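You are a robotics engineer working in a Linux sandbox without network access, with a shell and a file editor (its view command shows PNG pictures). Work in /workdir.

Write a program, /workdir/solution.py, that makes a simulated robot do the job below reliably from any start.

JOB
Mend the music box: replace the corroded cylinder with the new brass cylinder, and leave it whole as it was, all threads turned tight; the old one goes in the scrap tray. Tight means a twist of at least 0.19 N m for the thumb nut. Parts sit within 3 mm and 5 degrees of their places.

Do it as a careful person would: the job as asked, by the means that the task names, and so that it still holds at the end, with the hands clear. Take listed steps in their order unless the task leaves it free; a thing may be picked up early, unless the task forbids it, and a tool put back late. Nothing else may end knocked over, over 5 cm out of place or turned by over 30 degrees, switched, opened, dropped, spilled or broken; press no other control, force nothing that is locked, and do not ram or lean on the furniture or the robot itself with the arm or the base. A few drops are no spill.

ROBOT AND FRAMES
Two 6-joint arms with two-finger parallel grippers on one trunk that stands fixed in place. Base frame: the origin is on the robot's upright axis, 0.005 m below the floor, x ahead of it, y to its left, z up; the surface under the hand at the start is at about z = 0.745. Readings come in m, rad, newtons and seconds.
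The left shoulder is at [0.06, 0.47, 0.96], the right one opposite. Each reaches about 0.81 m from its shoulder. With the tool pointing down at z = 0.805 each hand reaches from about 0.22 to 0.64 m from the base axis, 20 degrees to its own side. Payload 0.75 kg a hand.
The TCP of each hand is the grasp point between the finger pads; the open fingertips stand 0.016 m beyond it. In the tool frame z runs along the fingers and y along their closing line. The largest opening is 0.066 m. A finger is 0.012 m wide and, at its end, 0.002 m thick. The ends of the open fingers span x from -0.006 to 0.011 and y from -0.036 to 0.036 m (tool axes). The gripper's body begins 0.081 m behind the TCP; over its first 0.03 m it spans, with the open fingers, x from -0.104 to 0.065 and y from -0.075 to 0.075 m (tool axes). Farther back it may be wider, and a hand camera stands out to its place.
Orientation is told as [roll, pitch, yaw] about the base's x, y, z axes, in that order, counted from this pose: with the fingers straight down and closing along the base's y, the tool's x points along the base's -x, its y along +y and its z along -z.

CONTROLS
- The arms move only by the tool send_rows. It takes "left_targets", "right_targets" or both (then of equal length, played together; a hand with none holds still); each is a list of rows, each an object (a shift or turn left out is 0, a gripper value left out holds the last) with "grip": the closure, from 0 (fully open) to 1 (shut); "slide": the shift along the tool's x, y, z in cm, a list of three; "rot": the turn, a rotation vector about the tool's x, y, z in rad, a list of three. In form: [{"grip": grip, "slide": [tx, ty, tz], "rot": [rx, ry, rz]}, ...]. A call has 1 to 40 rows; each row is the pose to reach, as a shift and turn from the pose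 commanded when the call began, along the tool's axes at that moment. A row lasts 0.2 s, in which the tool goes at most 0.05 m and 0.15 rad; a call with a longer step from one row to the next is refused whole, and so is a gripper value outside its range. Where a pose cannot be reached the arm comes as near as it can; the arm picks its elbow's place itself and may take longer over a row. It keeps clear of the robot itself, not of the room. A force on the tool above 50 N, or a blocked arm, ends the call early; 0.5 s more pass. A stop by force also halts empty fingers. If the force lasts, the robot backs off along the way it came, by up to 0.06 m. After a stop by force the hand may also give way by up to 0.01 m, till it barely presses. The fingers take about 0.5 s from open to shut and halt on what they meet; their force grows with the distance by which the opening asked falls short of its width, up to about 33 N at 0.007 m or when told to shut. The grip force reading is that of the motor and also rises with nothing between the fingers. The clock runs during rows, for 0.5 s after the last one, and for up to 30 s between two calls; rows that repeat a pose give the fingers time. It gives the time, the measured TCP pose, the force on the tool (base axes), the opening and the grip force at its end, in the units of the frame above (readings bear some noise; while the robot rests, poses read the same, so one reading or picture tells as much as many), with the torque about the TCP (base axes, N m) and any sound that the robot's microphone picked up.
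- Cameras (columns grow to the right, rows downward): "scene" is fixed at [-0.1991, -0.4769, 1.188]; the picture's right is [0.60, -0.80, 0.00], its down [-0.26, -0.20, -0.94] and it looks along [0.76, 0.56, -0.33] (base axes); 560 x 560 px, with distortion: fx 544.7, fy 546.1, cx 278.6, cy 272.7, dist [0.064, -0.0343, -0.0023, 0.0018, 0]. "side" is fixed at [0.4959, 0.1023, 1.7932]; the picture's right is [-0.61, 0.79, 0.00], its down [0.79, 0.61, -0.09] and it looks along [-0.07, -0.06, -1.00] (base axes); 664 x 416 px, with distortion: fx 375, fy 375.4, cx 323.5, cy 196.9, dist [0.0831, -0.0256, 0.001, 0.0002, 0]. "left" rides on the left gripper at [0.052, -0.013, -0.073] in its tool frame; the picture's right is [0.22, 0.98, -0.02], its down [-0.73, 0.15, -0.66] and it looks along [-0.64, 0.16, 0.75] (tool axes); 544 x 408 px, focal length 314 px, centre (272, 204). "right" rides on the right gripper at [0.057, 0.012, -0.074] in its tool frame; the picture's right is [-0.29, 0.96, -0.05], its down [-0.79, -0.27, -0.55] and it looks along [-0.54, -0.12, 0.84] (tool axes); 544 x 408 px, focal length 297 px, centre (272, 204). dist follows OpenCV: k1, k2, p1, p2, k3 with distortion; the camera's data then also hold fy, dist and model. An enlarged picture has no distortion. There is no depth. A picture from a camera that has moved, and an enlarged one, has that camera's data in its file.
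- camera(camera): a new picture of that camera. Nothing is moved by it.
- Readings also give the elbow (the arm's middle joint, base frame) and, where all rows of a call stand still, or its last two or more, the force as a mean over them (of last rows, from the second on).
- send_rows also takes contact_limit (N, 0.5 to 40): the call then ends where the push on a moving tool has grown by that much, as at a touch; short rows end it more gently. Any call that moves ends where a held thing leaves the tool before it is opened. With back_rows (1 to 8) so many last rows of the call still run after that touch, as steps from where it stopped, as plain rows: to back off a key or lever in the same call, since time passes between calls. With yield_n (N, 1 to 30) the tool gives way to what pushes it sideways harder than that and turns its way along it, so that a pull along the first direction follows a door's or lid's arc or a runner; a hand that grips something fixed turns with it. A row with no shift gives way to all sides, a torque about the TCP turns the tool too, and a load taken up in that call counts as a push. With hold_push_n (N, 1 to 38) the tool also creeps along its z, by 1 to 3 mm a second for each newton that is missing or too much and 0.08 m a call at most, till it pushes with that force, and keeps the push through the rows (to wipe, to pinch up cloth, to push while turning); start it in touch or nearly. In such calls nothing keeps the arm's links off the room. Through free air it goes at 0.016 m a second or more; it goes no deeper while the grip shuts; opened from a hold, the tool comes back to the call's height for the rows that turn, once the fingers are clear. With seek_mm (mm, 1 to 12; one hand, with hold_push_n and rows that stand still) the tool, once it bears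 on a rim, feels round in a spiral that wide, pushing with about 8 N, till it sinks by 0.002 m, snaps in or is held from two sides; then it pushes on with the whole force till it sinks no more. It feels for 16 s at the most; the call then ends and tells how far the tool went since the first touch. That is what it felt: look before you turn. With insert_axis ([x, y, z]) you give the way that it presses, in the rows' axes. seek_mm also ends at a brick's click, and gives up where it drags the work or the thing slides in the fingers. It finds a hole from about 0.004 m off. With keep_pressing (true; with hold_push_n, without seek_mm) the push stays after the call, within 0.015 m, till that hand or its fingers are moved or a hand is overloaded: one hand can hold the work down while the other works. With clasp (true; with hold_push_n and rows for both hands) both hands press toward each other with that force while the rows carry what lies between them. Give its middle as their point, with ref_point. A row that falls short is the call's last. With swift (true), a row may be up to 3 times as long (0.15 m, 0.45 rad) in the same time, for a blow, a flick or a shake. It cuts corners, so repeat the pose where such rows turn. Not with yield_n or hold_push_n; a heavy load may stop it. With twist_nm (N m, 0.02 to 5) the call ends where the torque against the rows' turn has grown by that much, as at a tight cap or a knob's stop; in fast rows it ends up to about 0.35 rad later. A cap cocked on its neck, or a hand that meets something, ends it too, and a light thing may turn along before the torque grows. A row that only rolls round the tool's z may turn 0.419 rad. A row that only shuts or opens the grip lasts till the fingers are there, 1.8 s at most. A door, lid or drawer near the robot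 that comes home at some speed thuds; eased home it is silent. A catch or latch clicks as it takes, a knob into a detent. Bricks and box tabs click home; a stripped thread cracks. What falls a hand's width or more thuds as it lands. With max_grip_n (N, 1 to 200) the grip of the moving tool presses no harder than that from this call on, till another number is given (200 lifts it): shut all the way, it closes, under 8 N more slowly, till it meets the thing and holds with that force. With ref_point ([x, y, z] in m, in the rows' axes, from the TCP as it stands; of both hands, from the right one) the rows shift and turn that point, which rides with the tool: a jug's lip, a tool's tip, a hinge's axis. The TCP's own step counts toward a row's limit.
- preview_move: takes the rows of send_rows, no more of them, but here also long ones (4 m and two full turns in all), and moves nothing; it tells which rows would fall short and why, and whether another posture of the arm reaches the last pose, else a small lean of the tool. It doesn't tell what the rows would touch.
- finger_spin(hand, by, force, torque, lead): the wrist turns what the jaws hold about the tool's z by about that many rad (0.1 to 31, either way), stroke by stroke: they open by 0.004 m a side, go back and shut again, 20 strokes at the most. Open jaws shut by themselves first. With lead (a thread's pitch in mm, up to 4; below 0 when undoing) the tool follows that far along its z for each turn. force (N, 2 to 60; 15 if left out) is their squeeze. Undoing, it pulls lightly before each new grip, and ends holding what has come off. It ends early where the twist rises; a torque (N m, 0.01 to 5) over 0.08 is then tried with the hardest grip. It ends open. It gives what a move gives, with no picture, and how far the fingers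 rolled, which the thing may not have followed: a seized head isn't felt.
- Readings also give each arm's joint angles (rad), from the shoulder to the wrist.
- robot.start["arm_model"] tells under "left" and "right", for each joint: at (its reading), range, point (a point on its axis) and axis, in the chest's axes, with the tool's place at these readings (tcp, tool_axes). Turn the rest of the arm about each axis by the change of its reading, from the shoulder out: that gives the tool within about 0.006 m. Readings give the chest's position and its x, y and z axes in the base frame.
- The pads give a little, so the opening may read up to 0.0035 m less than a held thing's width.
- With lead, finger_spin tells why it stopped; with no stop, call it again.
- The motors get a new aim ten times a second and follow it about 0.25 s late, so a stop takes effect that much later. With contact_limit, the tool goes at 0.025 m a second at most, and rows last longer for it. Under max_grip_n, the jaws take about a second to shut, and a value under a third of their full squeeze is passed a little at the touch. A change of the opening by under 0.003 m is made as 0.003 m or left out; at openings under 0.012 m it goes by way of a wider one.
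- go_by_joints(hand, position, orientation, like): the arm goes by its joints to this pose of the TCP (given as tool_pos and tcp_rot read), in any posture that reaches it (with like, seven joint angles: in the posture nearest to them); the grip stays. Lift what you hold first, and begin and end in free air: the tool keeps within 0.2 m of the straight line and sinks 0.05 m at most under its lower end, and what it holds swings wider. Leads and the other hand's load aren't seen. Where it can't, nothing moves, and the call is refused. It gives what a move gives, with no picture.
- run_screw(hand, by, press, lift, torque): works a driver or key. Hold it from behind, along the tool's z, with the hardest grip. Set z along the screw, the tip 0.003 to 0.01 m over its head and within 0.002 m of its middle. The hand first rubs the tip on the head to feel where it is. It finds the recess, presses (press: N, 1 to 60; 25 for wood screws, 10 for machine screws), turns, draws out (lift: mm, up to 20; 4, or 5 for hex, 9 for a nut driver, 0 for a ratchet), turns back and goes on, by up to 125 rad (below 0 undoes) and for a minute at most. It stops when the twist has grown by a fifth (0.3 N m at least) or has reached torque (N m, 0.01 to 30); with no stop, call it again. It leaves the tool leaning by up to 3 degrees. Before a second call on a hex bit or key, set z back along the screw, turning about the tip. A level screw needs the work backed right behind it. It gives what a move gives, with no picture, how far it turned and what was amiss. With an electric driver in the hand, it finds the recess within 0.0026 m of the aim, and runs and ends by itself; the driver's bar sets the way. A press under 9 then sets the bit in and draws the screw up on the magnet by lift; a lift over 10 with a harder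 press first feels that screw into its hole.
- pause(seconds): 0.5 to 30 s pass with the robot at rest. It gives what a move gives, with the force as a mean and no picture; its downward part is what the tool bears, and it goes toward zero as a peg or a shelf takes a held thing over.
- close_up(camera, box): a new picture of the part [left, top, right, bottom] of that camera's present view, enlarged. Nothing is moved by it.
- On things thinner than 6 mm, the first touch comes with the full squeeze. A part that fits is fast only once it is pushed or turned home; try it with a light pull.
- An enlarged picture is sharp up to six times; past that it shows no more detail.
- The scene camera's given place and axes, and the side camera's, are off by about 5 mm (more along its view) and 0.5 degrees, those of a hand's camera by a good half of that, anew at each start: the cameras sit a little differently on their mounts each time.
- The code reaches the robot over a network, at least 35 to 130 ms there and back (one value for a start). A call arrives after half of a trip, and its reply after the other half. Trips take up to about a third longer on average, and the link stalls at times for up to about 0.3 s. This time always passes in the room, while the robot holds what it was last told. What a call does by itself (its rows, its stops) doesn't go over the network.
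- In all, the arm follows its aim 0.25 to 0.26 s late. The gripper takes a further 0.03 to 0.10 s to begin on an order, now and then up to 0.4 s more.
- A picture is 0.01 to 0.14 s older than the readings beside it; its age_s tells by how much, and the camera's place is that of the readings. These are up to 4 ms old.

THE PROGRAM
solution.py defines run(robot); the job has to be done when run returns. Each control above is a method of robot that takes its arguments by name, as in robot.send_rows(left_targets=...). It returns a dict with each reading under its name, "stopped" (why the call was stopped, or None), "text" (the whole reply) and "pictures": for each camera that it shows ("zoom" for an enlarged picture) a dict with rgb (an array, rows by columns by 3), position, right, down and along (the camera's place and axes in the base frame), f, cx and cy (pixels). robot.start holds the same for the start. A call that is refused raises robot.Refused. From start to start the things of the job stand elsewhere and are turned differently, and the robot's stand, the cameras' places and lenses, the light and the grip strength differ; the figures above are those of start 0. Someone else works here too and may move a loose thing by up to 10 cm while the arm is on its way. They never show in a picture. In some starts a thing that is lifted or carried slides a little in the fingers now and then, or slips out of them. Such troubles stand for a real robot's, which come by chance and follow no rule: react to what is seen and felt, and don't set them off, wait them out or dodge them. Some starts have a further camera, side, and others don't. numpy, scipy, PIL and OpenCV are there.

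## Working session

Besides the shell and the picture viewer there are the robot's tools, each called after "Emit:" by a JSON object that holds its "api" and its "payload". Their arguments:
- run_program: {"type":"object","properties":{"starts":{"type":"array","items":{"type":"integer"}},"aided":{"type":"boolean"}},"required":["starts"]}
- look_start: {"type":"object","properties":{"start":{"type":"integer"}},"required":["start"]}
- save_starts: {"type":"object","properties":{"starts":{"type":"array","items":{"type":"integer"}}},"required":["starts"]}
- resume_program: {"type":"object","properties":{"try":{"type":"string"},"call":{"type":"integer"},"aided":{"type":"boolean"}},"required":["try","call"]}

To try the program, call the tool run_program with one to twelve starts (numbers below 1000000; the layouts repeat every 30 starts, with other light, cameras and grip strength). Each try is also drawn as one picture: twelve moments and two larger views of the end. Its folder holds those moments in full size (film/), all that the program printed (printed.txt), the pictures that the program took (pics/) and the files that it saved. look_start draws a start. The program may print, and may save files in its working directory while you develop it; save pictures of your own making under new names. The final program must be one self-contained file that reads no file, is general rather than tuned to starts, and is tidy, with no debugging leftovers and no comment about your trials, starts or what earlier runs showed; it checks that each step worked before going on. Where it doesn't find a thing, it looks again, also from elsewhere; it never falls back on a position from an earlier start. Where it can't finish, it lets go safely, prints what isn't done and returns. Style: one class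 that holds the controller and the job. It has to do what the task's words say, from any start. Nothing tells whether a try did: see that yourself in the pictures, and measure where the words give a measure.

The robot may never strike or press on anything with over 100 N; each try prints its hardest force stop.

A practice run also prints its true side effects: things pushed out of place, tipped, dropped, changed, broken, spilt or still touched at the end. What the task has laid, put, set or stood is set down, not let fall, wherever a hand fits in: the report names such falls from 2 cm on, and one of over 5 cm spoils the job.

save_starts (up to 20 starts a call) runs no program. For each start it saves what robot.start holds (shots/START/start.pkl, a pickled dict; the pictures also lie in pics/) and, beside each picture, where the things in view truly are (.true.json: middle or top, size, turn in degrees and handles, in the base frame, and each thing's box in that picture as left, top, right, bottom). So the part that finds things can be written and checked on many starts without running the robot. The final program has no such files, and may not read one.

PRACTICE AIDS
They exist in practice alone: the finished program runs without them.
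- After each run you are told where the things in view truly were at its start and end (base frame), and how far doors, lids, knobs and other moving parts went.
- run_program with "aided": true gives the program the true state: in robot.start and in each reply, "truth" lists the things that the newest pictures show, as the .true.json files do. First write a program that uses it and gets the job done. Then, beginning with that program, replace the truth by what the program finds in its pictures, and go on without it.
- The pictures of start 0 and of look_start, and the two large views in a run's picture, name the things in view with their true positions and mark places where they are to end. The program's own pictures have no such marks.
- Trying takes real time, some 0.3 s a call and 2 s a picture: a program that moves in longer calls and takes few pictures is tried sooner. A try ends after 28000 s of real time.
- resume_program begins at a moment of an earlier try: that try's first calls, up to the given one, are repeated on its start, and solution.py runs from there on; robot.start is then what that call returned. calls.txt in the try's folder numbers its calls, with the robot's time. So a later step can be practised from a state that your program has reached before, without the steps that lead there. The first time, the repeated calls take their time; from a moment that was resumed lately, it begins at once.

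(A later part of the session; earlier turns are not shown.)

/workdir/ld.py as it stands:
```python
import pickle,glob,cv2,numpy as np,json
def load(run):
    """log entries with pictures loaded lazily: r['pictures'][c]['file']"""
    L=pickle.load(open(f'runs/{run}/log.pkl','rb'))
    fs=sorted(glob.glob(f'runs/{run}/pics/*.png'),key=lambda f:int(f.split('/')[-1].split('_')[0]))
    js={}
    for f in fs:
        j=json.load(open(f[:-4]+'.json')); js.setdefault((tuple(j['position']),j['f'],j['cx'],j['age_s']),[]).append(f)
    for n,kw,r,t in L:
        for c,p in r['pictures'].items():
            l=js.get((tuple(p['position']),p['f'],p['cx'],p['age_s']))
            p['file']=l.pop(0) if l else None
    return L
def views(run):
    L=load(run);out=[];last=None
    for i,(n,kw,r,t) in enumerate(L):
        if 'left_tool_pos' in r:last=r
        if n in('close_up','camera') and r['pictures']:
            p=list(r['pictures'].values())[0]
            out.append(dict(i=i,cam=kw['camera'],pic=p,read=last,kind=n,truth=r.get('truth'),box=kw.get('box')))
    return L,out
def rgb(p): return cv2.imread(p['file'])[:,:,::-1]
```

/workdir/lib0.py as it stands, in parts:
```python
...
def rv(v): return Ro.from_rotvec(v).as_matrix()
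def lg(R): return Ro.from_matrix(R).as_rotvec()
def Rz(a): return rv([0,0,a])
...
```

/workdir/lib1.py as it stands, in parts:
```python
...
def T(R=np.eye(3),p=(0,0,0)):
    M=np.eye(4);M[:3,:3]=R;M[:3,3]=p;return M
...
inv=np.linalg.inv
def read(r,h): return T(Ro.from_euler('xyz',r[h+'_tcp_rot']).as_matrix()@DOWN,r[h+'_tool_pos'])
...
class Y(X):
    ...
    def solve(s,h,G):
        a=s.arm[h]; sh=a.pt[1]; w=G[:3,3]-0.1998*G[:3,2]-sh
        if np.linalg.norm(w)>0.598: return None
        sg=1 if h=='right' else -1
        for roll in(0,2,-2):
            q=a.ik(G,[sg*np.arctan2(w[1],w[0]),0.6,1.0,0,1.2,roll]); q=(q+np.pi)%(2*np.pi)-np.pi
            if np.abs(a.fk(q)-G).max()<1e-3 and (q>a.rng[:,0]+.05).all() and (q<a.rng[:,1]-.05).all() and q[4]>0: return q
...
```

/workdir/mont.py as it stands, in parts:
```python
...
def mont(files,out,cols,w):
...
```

View /workdir/v/a.png

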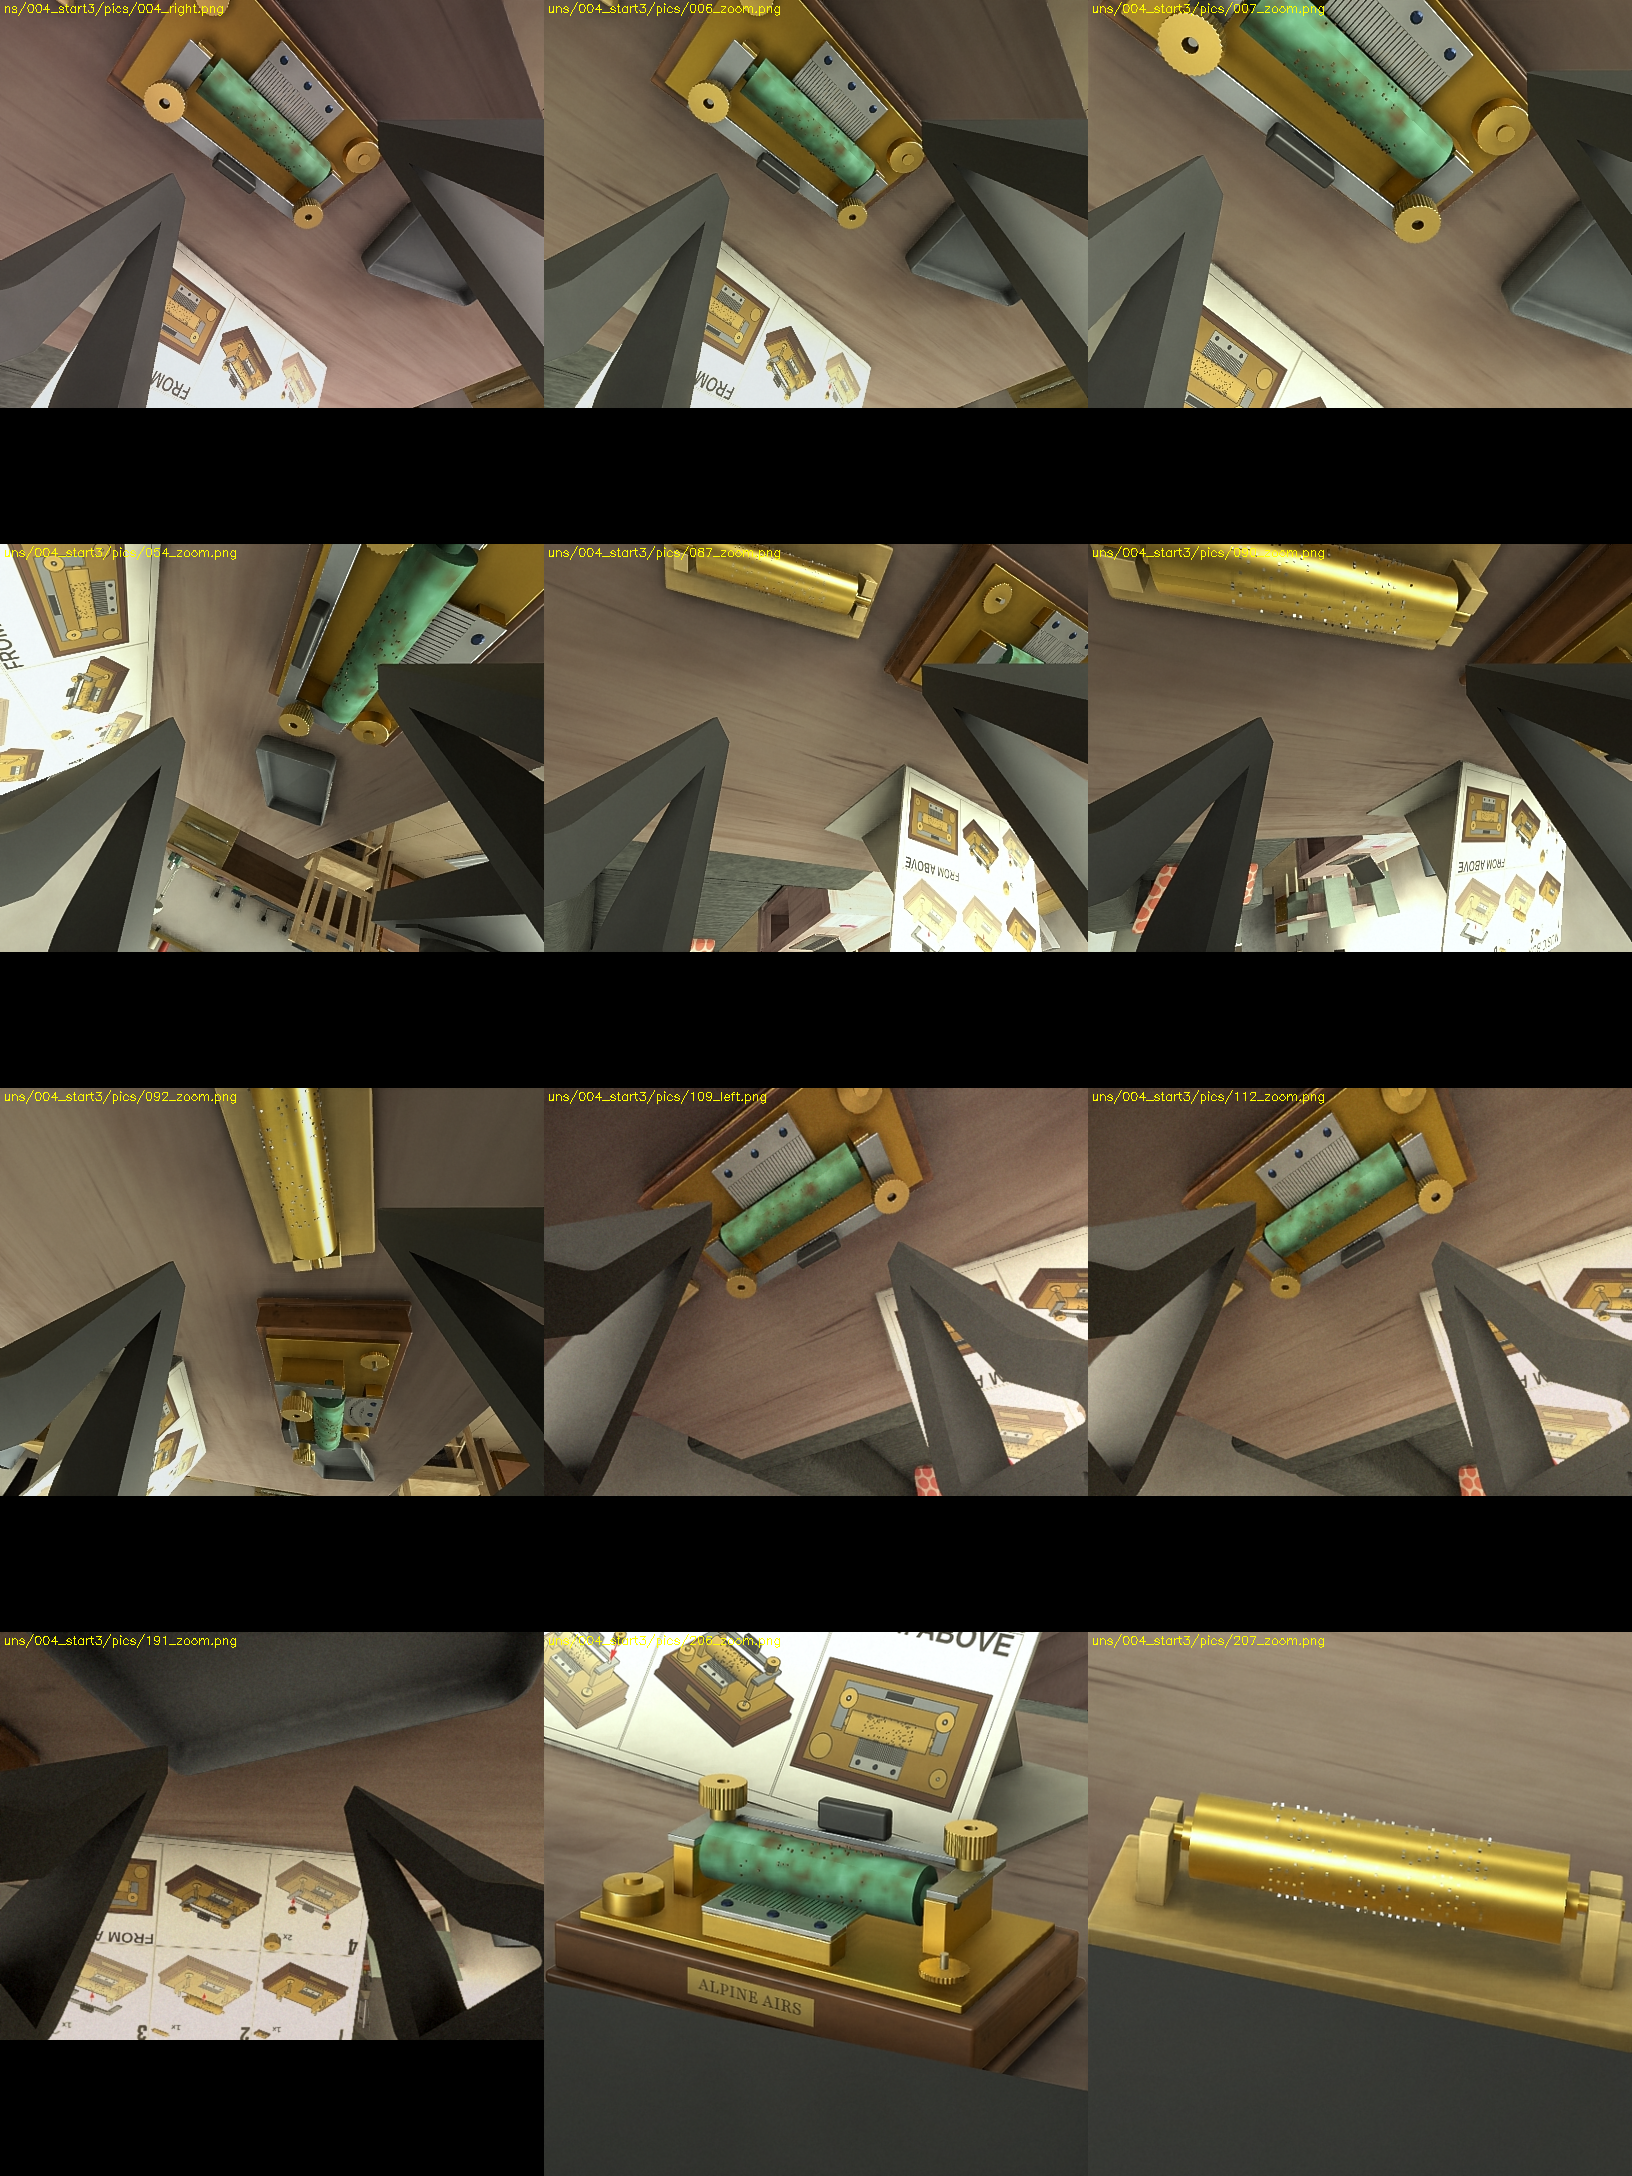

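```bash
cd /workdir; python3 -c "
from ld import *;from mont import mont;from lib0 import *
L,V=views('004_start3')
ims=[]
for i in (1,3,5,7):
    v=V[i];im=cv2.imread(v['pic']['file']); im=(255*(im/255.)**.55).astype('u1')
    im=cv2.resize(im,None,fx=1.6,fy=1.6,interpolation=cv2.INTER_CUBIC)
    for x in range(0,544,50):
        for y in range(0,408,50): cv2.circle(im,(int(x*1.6),int(y*1.6)),1,(0,0,255),-1)
    P=read(v['read'],'right');p=v['pic'];w=v['read']['right_gripper_width'];print(w)
    for s in(1,-1):
      for q in ([0,s*w/2,0],[0,s*w/2,.016],[0,s*w/2,-.02],[.01,s*w/2,0]):
        d=P[:3,:3]@q+P[:3,3]-p['position'];z=d@p['along']
        cv2.circle(im,(int(1.6*(d@p['right']/z*p['f']+p['cx'])),int(1.6*(d@p['down']/z*p['f']+p['cy']))),3,(0,255,0),-1)
    ims.append(im)
mont(ims,'v/a.png',2,870)
"
```

```text
0.0661
0.0458
0.0259
0.0101
```

View /workdir/v/a.png

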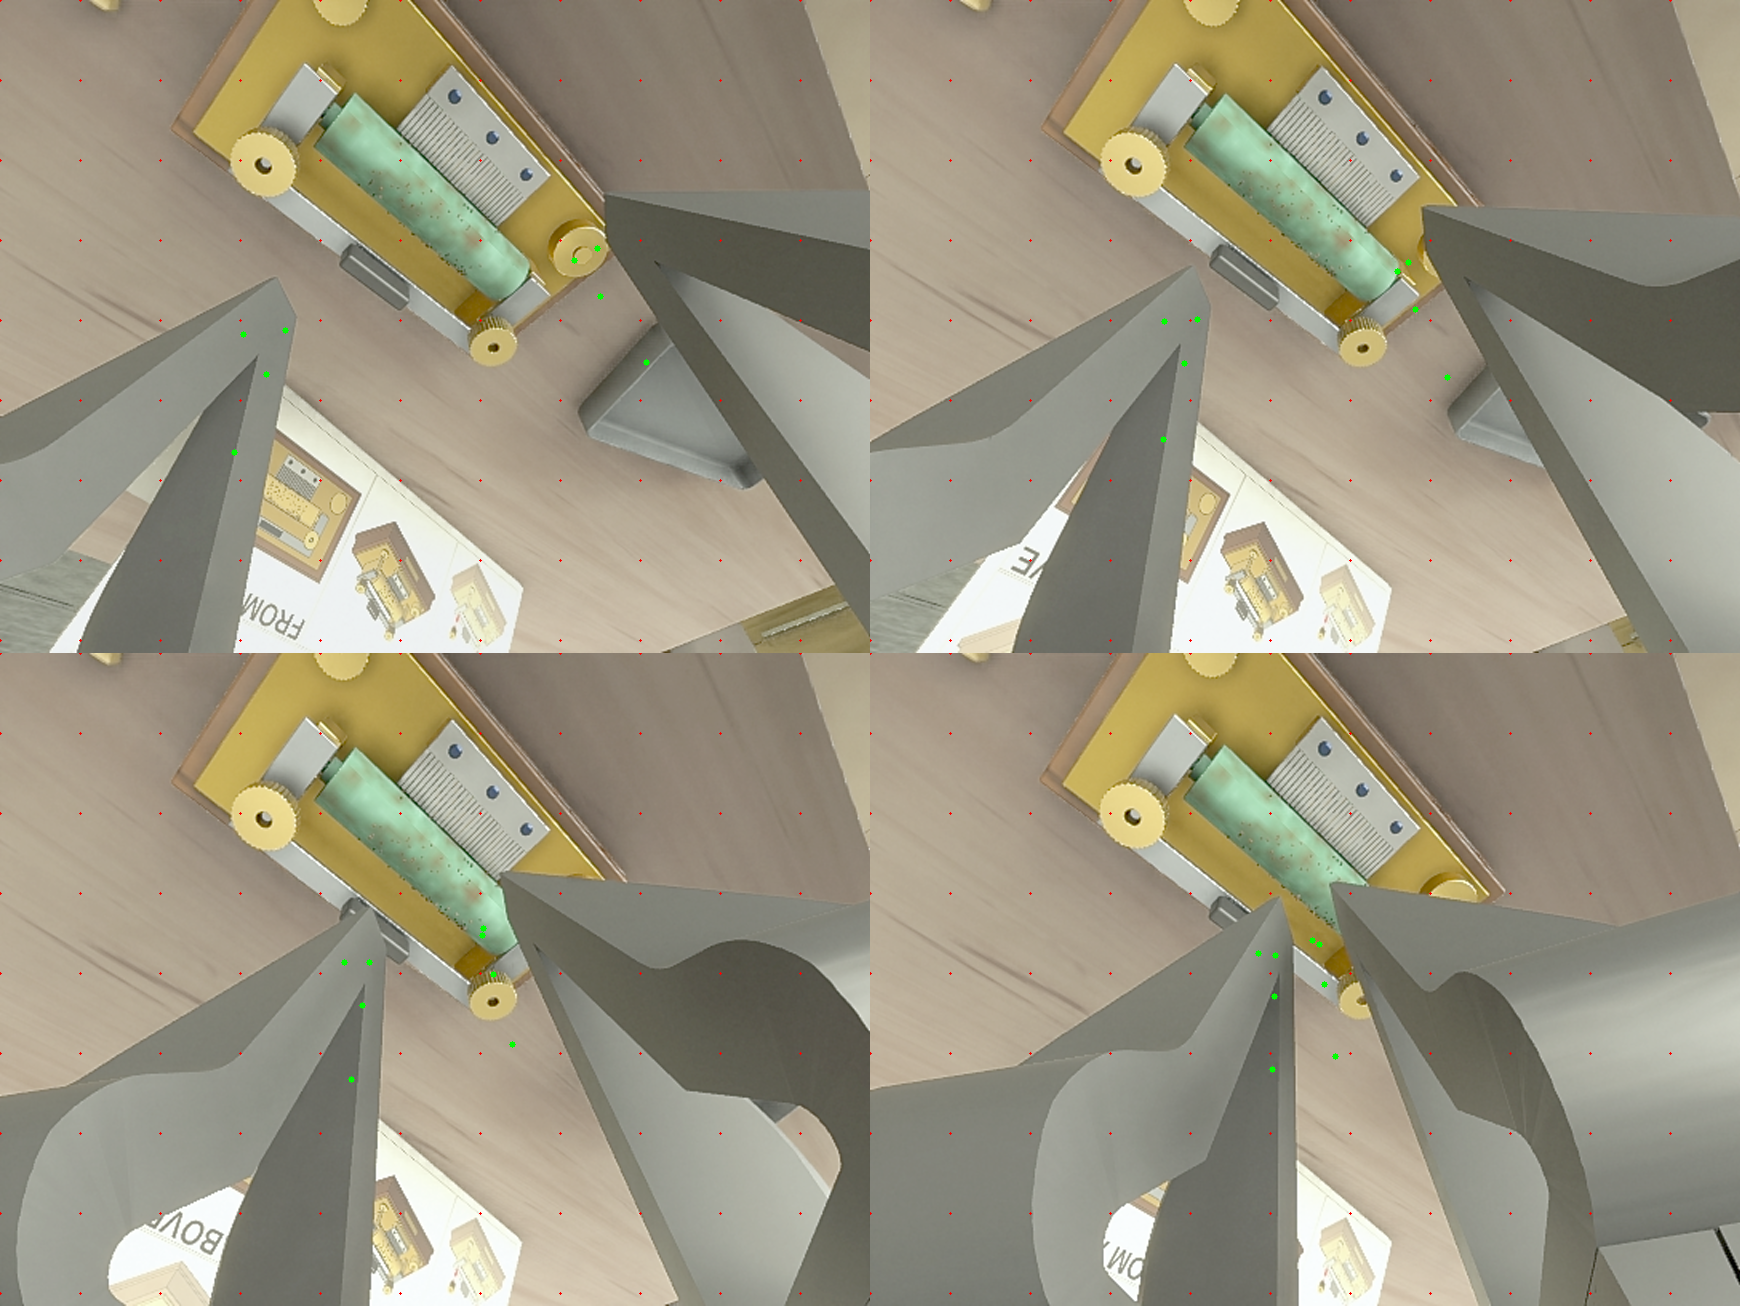

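```bash
cd /workdir; cat > tri.py <<'E'
from ld import *;from lib0 import *
from scipy.optimize import least_squares
L,V=views('004_start3');v=V[1];p=v['pic']
C=inv(read(v['read'],'right'))@T(np.array([p['right'],p['down'],p['along']]).T,p['position'])
W=[66,45.9,25.9,10]
def pr(q,s,w,o):
    d=C[:3,:3].T@((np.array([q[0],s*(q[1]+w/2)+o,q[2]]))/1000-C[:3,3]);return 1.6*(d[:2]/d[2]*p['f']+[272,204])
obs={'A':{-1:[(277,277),(326,267),(373,254),(413,244)],1:[(604,193),(552,206),(501,217),(460,229)]},
'B':{-1:[(296,318),(340,308),(384,297),(423,289)],1:[(607,243),(558,255),None,None]},
'C':{-1:[None,None,(68,432),(150,412)],1:[None,None,(845,252),(750,272)]},
'H':{-1:[(256,357),(310,344),(364,331),(408,322)],1:[(655,260),(595,278),(537,292),None]},
'K':{-1:[(30,460),(125,436),(230,413),(312,393)],1:[None,(790,287),(660,315),(562,338)]},
'N':{-1:[None,None,(258,528),(336,508)],1:[None,None,(686,437),(588,457)]}}
for k,o in obs.items():
    r=least_squares(lambda x:np.concatenate([pr(x,s,w,x[3])-u for s in o for w,u in zip(W,o[s]) if u]),[0,0,0,0.])
    print(k,r.x,np.abs(r.fun).max())
ln={-1:[(235,650),(300,650),(368,650),(427,650)],1:[(870,560),(820,650),(680,650),(622,650)]}
for s in ln:
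    for w,u in zip(W,ln[s]):
        r=least_squares(lambda x:pr([x[0],0,x[1]],s,w,4)-u,[0,-20.]);print(s,w,r.x)
E
python3 tri.py
```

```text
A [14.6524 -0.1031 11.7929  5.8726] 3.0015204363501766
B [ 4.1949  0.3054 12.1514  5.5218] 1.30304456032718
C [ 25.1781  22.6926 -39.5964   5.3662] 3.8802924390377314
H [ 7.7416  2.2433 -5.4134  5.52  ] 2.175112089606273
K [ 24.9976   5.8852 -42.2761   5.8662] 1.6095063708103794
N [ 15.3111   6.3311 -46.8521   5.5794] 3.4035113976689217
-1 66 [ -9.4957 -45.3698]
-1 45.9 [ -7.5256 -47.5389]
-1 25.9 [ -3.5405 -50.4728]
-1 10 [  2.4934 -53.9031]
1 66 [  4.277  -53.4162]
1 45.9 [  9.7492 -60.6161]
1 25.9 [ 17.8926 -62.3282]
1 10 [-2485680.4875   894946.8045]
```

```bash
cd /workdir; cat > vis0.py <<'E'
import cv2, numpy as np
from scipy.spatial import ConvexHull
from lib0 import T,rv,lg,Rz,inv,read
TABLE,WOOD,BRASS,STEEL,GREEN,BLACK,BEECH,GREY=range(8)
OPP=np.array([[1/3,1,.5],[1/3,-1,.5],[1/3,0,-1]],np.float32)
def tones(rgb): return np.log(np.asarray(rgb,np.float32)+10)@OPP
TONE=tones([(140,110,80),(110,65,40),(180,135,40),(150,148,150),(90,160,115),(45,45,45),(180,135,90),(90,90,92)])
BLOCK,ROD,DRUM=(0,0,0),(0,1,1),(1,1,0)
def block(x0,x1,y0,y1,z0,z1,m): return [(x0+x1)/2,(y0+y1)/2,(z0+z1)/2,abs(x1-x0)/2,abs(y1-y0)/2,abs(z1-z0)/2,*BLOCK,m]
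def drum(x,y,r,z0,z1,m): return [x,y,(z0+z1)/2,r,r,(z1-z0)/2,*DRUM,m]
def rod(h,r,m): return [0,0,0,h,r,r,*ROD,m]
def shifted(S,*d): return [[s[0]+d[0],s[1]+d[1],s[2]+d[2],*s[3:]] for s in S]
class Shape:
    def __init__(s,solids,k=1,step=3):
        a=np.array(solids,float); s.mid=a[:,:3]*k/1000; s.half=a[:,3:6]*k/1000; s.round=a[:,6:9]; s.mat=a[:,9].astype(int); s.step=step/1000
        U=[];Tn=[];I=[]
        for i,(h,r) in enumerate(zip(s.half,s.round)):
            for ax in np.flatnonzero(r==0):
                e,u,v=np.roll(np.eye(3),-ax,0)
                if r.any():
                    t=np.linspace(0,2*np.pi,max(8,int(2*np.pi*(h@u)/s.step)),endpoint=False)[:,None]
                    for sg in(-1,1): U.append(sg*e+np.cos(t)*u+np.sin(t)*v);Tn.append(np.cos(t)*v-np.sin(t)*u);I.append(np.full(len(t),i))
                else:
                    t=s.along(h[ax])
                    for c in(u+v,u-v,v-u,-u-v): U.append(c+t*e);Tn.append(e+0*t);I.append(np.full(len(t),i))
        s.fixed=U,Tn,I
    def along(s,h):
        n=max(1,int(round(2*h/s.step))); return ((np.arange(n)+.5)*2/n-1)[:,None]
    def edges(s,eye):
        U,Tn,I=(list(x) for x in s.fixed)
        for i in np.flatnonzero(s.round.any(1)):
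            e=1-s.round[i]; o=(eye-s.mid[i])/s.half[i]*s.round[i]; d=o@o
            if d>1.05:
                t=s.along(s.half[i]@e)
                for sg in(-1,1): U.append((o+sg*np.sqrt(d-1)*np.cross(e,o))/d+t*e);Tn.append(e+0*t);I.append(np.full(len(t),i))
        U,Tn,I=(np.concatenate(x) for x in(U,Tn,I))
        return s.mid[I]+s.half[I]*U,Tn,I,U
    def cast(s,eye,rays,shrink=0.):
        h=np.maximum(s.half-shrink,1e-5); o=((eye-s.mid)/h); d=rays[:,None]/h; d[np.abs(d)<1e-9]=1e-9
        t0=(-np.sign(d)-o)/d; t1=(np.sign(d)-o)/d
        a=(d*d*s.round).sum(2)+1e-18; b=(d*(o*s.round)).sum(2); disc=b*b-a*((o*o*s.round).sum(1)-1); root=np.sqrt(np.maximum(disc,0))
        t0=np.concatenate([t0,((-b-root)/a)[...,None]],2)
        near=t0.max(2); far=np.minimum(t1.min(2),(root-b)/a)
        near[(disc<0)|(near>far)|(near<0)]=np.inf
        j=near.argmin(1); n=np.arange(len(j)); t=near[n,j]; hit=np.isfinite(t)
        return t,np.where(hit,s.mat[j],TABLE),np.where(hit,t0[n,j].argmax(1),-1)
FING=[np.array([(7.5,0,15),(-3,0,15),(7.5,1.5,15),(-3,1.5,15),(18,23,-37),(18,5,-39),(-13,23,-37),(-13,4,-39)])/1000,
      np.array([(18,23,-37),(18,5,-39),(-13,23,-37),(-13,4,-39),(33,6,-48),(33,30,-48),(33,7,-66),(33,33,-66),(-20,6,-80),(-20,33,-80)])/1000]
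HULL=[ConvexHull(f).equations for f in FING]
def apply(M,p): return p@M[:3,:3].T+M[:3,3]
class View:
    def __init__(s,rgb,p,mount=None,width=0.066):
        s.rgb=rgb; im=rgb.astype(np.float32)
        s.fine=tones(cv2.GaussianBlur(im,(0,0),.8)); s.soft=cv2.GaussianBlur(s.fine,(0,0),2)
        s.f=p['f']; s.c=np.array([p['cx'],p['cy']])-.5; s.size=np.array(rgb.shape[1::-1]); s.mount=mount; s.width=width
    def project(s,p): return p[...,:2]/np.maximum(p[...,2:],1e-4)*s.f+s.c
    def rays(s,uv): return np.concatenate([(uv-s.c)/s.f,np.ones_like(uv[...,:1])],-1)
    def sample(s,im,uv):
        uv=uv.astype(np.float32); return cv2.remap(im,uv,None,cv2.INTER_LINEAR,borderMode=cv2.BORDER_REPLICATE)
    def shows(s,p,pad=.001):
        uv=s.project(p); ok=(p[:,2]>.01)&(uv>3).all(1)&(uv<s.size-4).all(1)
        if s.mount is not None:
            for sg in(1,-1):
                o=s.mount[:3,3]*[1,sg,1]-[0,s.width/2,0]; d=p@s.mount[:3,:3].T*[1,sg,1]
                for H in HULL:
                    den=d@H[:,:3].T; t=(pad-H[:,3]-H[:,:3]@o)/np.where(np.abs(den)<1e-12,1e-12,den)
                    ok&=np.maximum(np.where(den<0,t,0).max(1),0)>np.minimum(np.where(den>0,t,1).min(1),1)
        return ok
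    def outline(s,sh,M,pad=.001):
        Mi=inv(M); eye=Mi[:3,3]; P,Tn,I,U=sh.edges(eye)
        k=np.flatnonzero(s.shows(apply(M,P),pad)); k=k[sh.cast(eye,P[k]-eye,5e-5)[0]>.999]
        P,Tn,I,U=P[k],Tn[k],I[k],U[k]
        uv=s.project(apply(M,P)); t=s.project(apply(M,P+Tn*sh.step))-uv; ln=np.linalg.norm(t,axis=1)+1e-9; n=t[:,::-1]*[1,-1]/ln[:,None]
        (d0,m0,f0),(d1,m1,f1)=(sh.cast(eye,s.rays(uv+sg*n)@M[:3,:3]) for sg in(-.7,.7))
        with np.errstate(invalid='ignore'): k=((m0!=m1)|(f0!=f1)|(np.abs(d0-d1)>.004))
        return dict(P=P[k],n=n[k],step=(TONE[m1]-TONE[m0])[k],w=np.minimum(ln[k]/4,1),I=I[k],U=U[k],m=np.c_[m0,m1][k])
    def peaks(s,uv,n,step,R,top=3):
        off=np.arange(-R-2,R+3); t=n[:,::-1]*[1,-1]
        line=uv[:,None]+off[:,None]*n[:,None]
        pr=sum(s.sample(s.fine,line+a*t[:,None]) for a in(-1.5,0,1.5))/3
        g=pr[:,2:]-pr[:,:-2]; S=np.sqrt((g*g)@np.float32([1,1,.6]))
        l,c,r=S[:,:-2],S[:,1:-1],S[:,2:]
        wide=(pr[:,4:]-pr[:,:-4])[...,1:]; want=step[:,1:]; nw=np.linalg.norm(want,axis=1)[:,None]
        agree=np.einsum('nkc,nc->nk',wide,want)/(nw*nw+1e-6)
        trust=np.clip(nw/.4,0,1)
        w=c*c/(c*c+.06**2)*((c>=l)&(c>r))*((1-trust)*.6+trust*np.clip(.15+2.5*agree,.05,1))
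        j=np.argsort(-w,1)[:,:top]; pos=off[2:-2]+.5*(l-r)/np.minimum(l-2*c+r,-1e-6)
        return np.take_along_axis(pos,j,1),np.take_along_axis(w,j,1)
    def fit(s,sh,M,radii=(12,7,4,3),pad=.001,prior=(.02,.1)):
        M0=M
        for R in radii:
            o=s.outline(sh,M,pad); P,n=o['P'],o['n']
            if len(P)<20: return M,0,o
            uv0=s.project(apply(M,P)); pos,w=s.peaks(uv0,n,o['step'],R)
            for sig in np.geomspace(R/2,R/5,4):
                p=apply(M,P); e=pos-((s.project(p)-uv0)*n).sum(1)[:,None]
                r=w*np.exp(-.5*np.minimum((e/sig)**2,50)); r/=r.sum(1,keepdims=True)+.25; W=r.sum(1)*o['w']; e=(r*e).sum(1)/(r.sum(1)+1e-9)
                g=np.c_[n,-(n*p[:,:2]).sum(1)/p[:,2]]*s.f/p[:,2:]; J=np.c_[g,np.cross(p-M[:3,3],g)]
                H=J.T@(J*W[:,None])/sig**2; L=np.diag(np.repeat(prior,3)**-2.)*10
                dx=np.linalg.solve(H+L,J.T@(W*e)/sig**2-L@np.r_[M[:3,3]-M0[:3,3],lg(M[:3,:3]@M0[:3,:3].T)])
                M=T(rv(dx[3:])@M[:3,:3],M[:3,3]+dx[:3])
        o.update(e=e-J@dx,W=W,g=g,J=J)
        return M,W.sum()/o['w'].sum(),o
    def patch(s,sh,M,margin=.015,count=500):
        """points of the thing and of the table round it, with the tone each should have"""
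        Mi=inv(M); eye=Mi[:3,3]; lo=(sh.mid-sh.half).min(0)-[margin,margin,0]; hi=(sh.mid+sh.half).max(0)+[margin,margin,0]
        u=(np.arange(count)[:,None]*[.8191725,.6710436,.5497005]+.5)%1
        rays=lo+u*(hi-lo)*[1,1,.6]-eye; t,m,_=sh.cast(eye,rays)
        t=np.where(np.isfinite(t),t,(lo[2]-eye[2])/np.minimum(rays[:,2],-1e-3))
        return eye+t[:,None]*rays,m
    def free(s,pad=.004):
        if not hasattr(s,'_free'):
            g=np.stack(np.meshgrid(*(np.arange(0,n,4)+1.5 for n in s.size)),-1)
            m=s.shows(s.rays(g.reshape(-1,2)),pad).reshape(g.shape[:2]).astype(np.float32)
            s._free=np.dstack([s.soft,cv2.resize(m,tuple(s.size))])
        return s._free
    def match(s,P,m,Ms):
        p=np.einsum('kij,nj->kni',Ms[:,:3,:3].astype('f'),P.astype('f'),optimize=True)+Ms[:,None,:3,3].astype('f')
        v=s.sample(s.free(),s.project(p)); w=v[...,3:]; G=np.float32([.25,1.3,1]); a=v[...,:3]*G; b=TONE[m]*G; n=w.sum(1,keepdims=True)+1e-6
        a=a-(a*w).sum(1,keepdims=True)/n; b=b-(b*w).sum(1,keepdims=True)/n
        return 2*(w*a*b).sum((1,2))/((w*(a*a+b*b)).sum((1,2))+.02*len(P))
    def search(s,sh,M,spread=(.015,.06),rng=np.random.default_rng(0)):
        sp=np.repeat(spread,3); best=0
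        for it in range(7):
            if it%3==0: P,m=s.patch(sh,M)
            d=rng.normal(size=(300,6))*sp; d[0]=0
            Ms=np.tile(M,(300,1,1)); Ms[:,:3,:3]=rv(d[:,3:])@M[:3,:3]; Ms[:,:3,3]+=d[:,:3]
            sc=s.match(P,m,Ms); j=np.argsort(-sc)[:8]; dd=d[j].mean(0); best=sc[j[0]]
            M=T(rv(dd[3:])@M[:3,:3],M[:3,3]+dd[:3]); sp=sp*[.65,.65,.65,.8,.8,.8]
        return M,best
    def draw(s,items,z=2):
        im=cv2.resize(np.ascontiguousarray(s.rgb[:,:,::-1]),None,fx=z,fy=z,interpolation=cv2.INTER_CUBIC); im=(255*(im/255.)**.7).astype('u1')
        for M,o in items:
            for u,w in zip(s.project(apply(M,o['P'])),o.get('W',o['w'])/o['w']):
                cv2.circle(im,tuple(int(round(((x+.5)*z-.5)*8)) for x in u),8,(255,0,0) if w>.4 else (0,0,255),-1,cv2.LINE_AA,3)
        return im
def campose(p):
    from scipy.spatial.transform import Rotation as Ro
    return T(Ro.from_matrix(np.array([p['right'],p['down'],p['along']]).T).as_matrix(),p['position'])
E
cat > mod0.py <<'E'
from vis0 import *
BOX=[block(-120,120,-70,70,0,6,WOOD),block(-116,116,-66,66,6,34,WOOD),block(-106,106,-57,57,34,37,BRASS),
 block(-36,36,-54,-38,37,49,BRASS),block(-36,36,-54,-12,49,51,STEEL),drum(-86,-38,16,37,50,BRASS),drum(-86,-38,5,50,54,BRASS),
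 drum(86,-39,12,44,48,BRASS)]+[drum(x,-46,3.3,51,52,BLACK) for x in(-26,0,26)]+[block(s*66,s*77,-13,35,37,70.8,BRASS) for s in(-1,1)]
def CYL(m): return [rod(60,15,m),rod(65,6,m),rod(78,3,m)]
BRIDGE=[block(s*66,s*82,-11,35,0,4,STEEL) for s in(-1,1)]+[block(-82,82,35,48,0,4,STEEL),block(-20,20,37,46,4,20,BLACK)]
NUT=[drum(0,0,7,0,8,BRASS),drum(0,0,12.7,8,20,BRASS),drum(0,0,3.3,20,20.05,BLACK)]
WHOLE=BOX+shifted(CYL(GREEN),0,0,67)+shifted(BRIDGE,0,0,70.8)+shifted(NUT,-71,27,74.8)+shifted(NUT,71,27,74.8)
HOLDER=[block(-90,90,-40,40,0,10,BEECH)]+[block(s*67,s*77,t*3.8,t*15.5,10,39,BEECH) for s in(-1,1) for t in(-1,1)]+[block(s*67,s*77,-3.8,3.8,10,31,BEECH) for s in(-1,1)]
E
cat > f1.py <<'E'
from ld import *;from mod0 import *;from mont import mont;import time
L,V=views('004_start0')
b=[t for t in L[0][2]['truth'] if t['name']=='music box'][0];k=b['size'][0]/.24
B=T(Rz(np.radians(b['yaw'])),[*b['centre'][:2],b['foot_top_z'][0]]);sh=Shape(WHOLE,k)
ims=[]
for i in (1,12,24,60,len(V)-6,len(V)-3):
    v=V[i];C=campose(v['pic']);h=v['cam']
    w=View(rgb(v['pic']),v['pic'],*((inv(read(v['read'],h))@C,v['read'][h+'_gripper_width']) if h in('left','right') else ()))
    t=time.time();M,sc=w.search(sh,inv(C)@B);t1=time.time()
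    M,q,o=w.fit(sh,M,pad=.004);print(i,sc,q,len(o['P']),t1-t,time.time()-t1)
    ims.append(w.draw([(M,o)])[:816])
mont(ims,'v/a.png',2,900)
E
python3 f1.py
```

```text
1 0.8113651 0.3963547148150336 1459 0.17575502395629883 0.15576767921447754
12 0.8286561 0.5063770395622142 907 0.14101600646972656 0.09343147277832031
24 0.8081642 0.3796003699165556 463 0.14667677879333496 0.06602883338928223
60 0.8064381 0.5429681380424728 631 0.14185261726379395 0.07425189018249512
88 0.80075806 0.33190156620521655 1791 0.14002680778503418 0.13418006896972656
91 0.82699215 0.5836953973942994 1615 0.13269615173339844 0.13291072845458984
```

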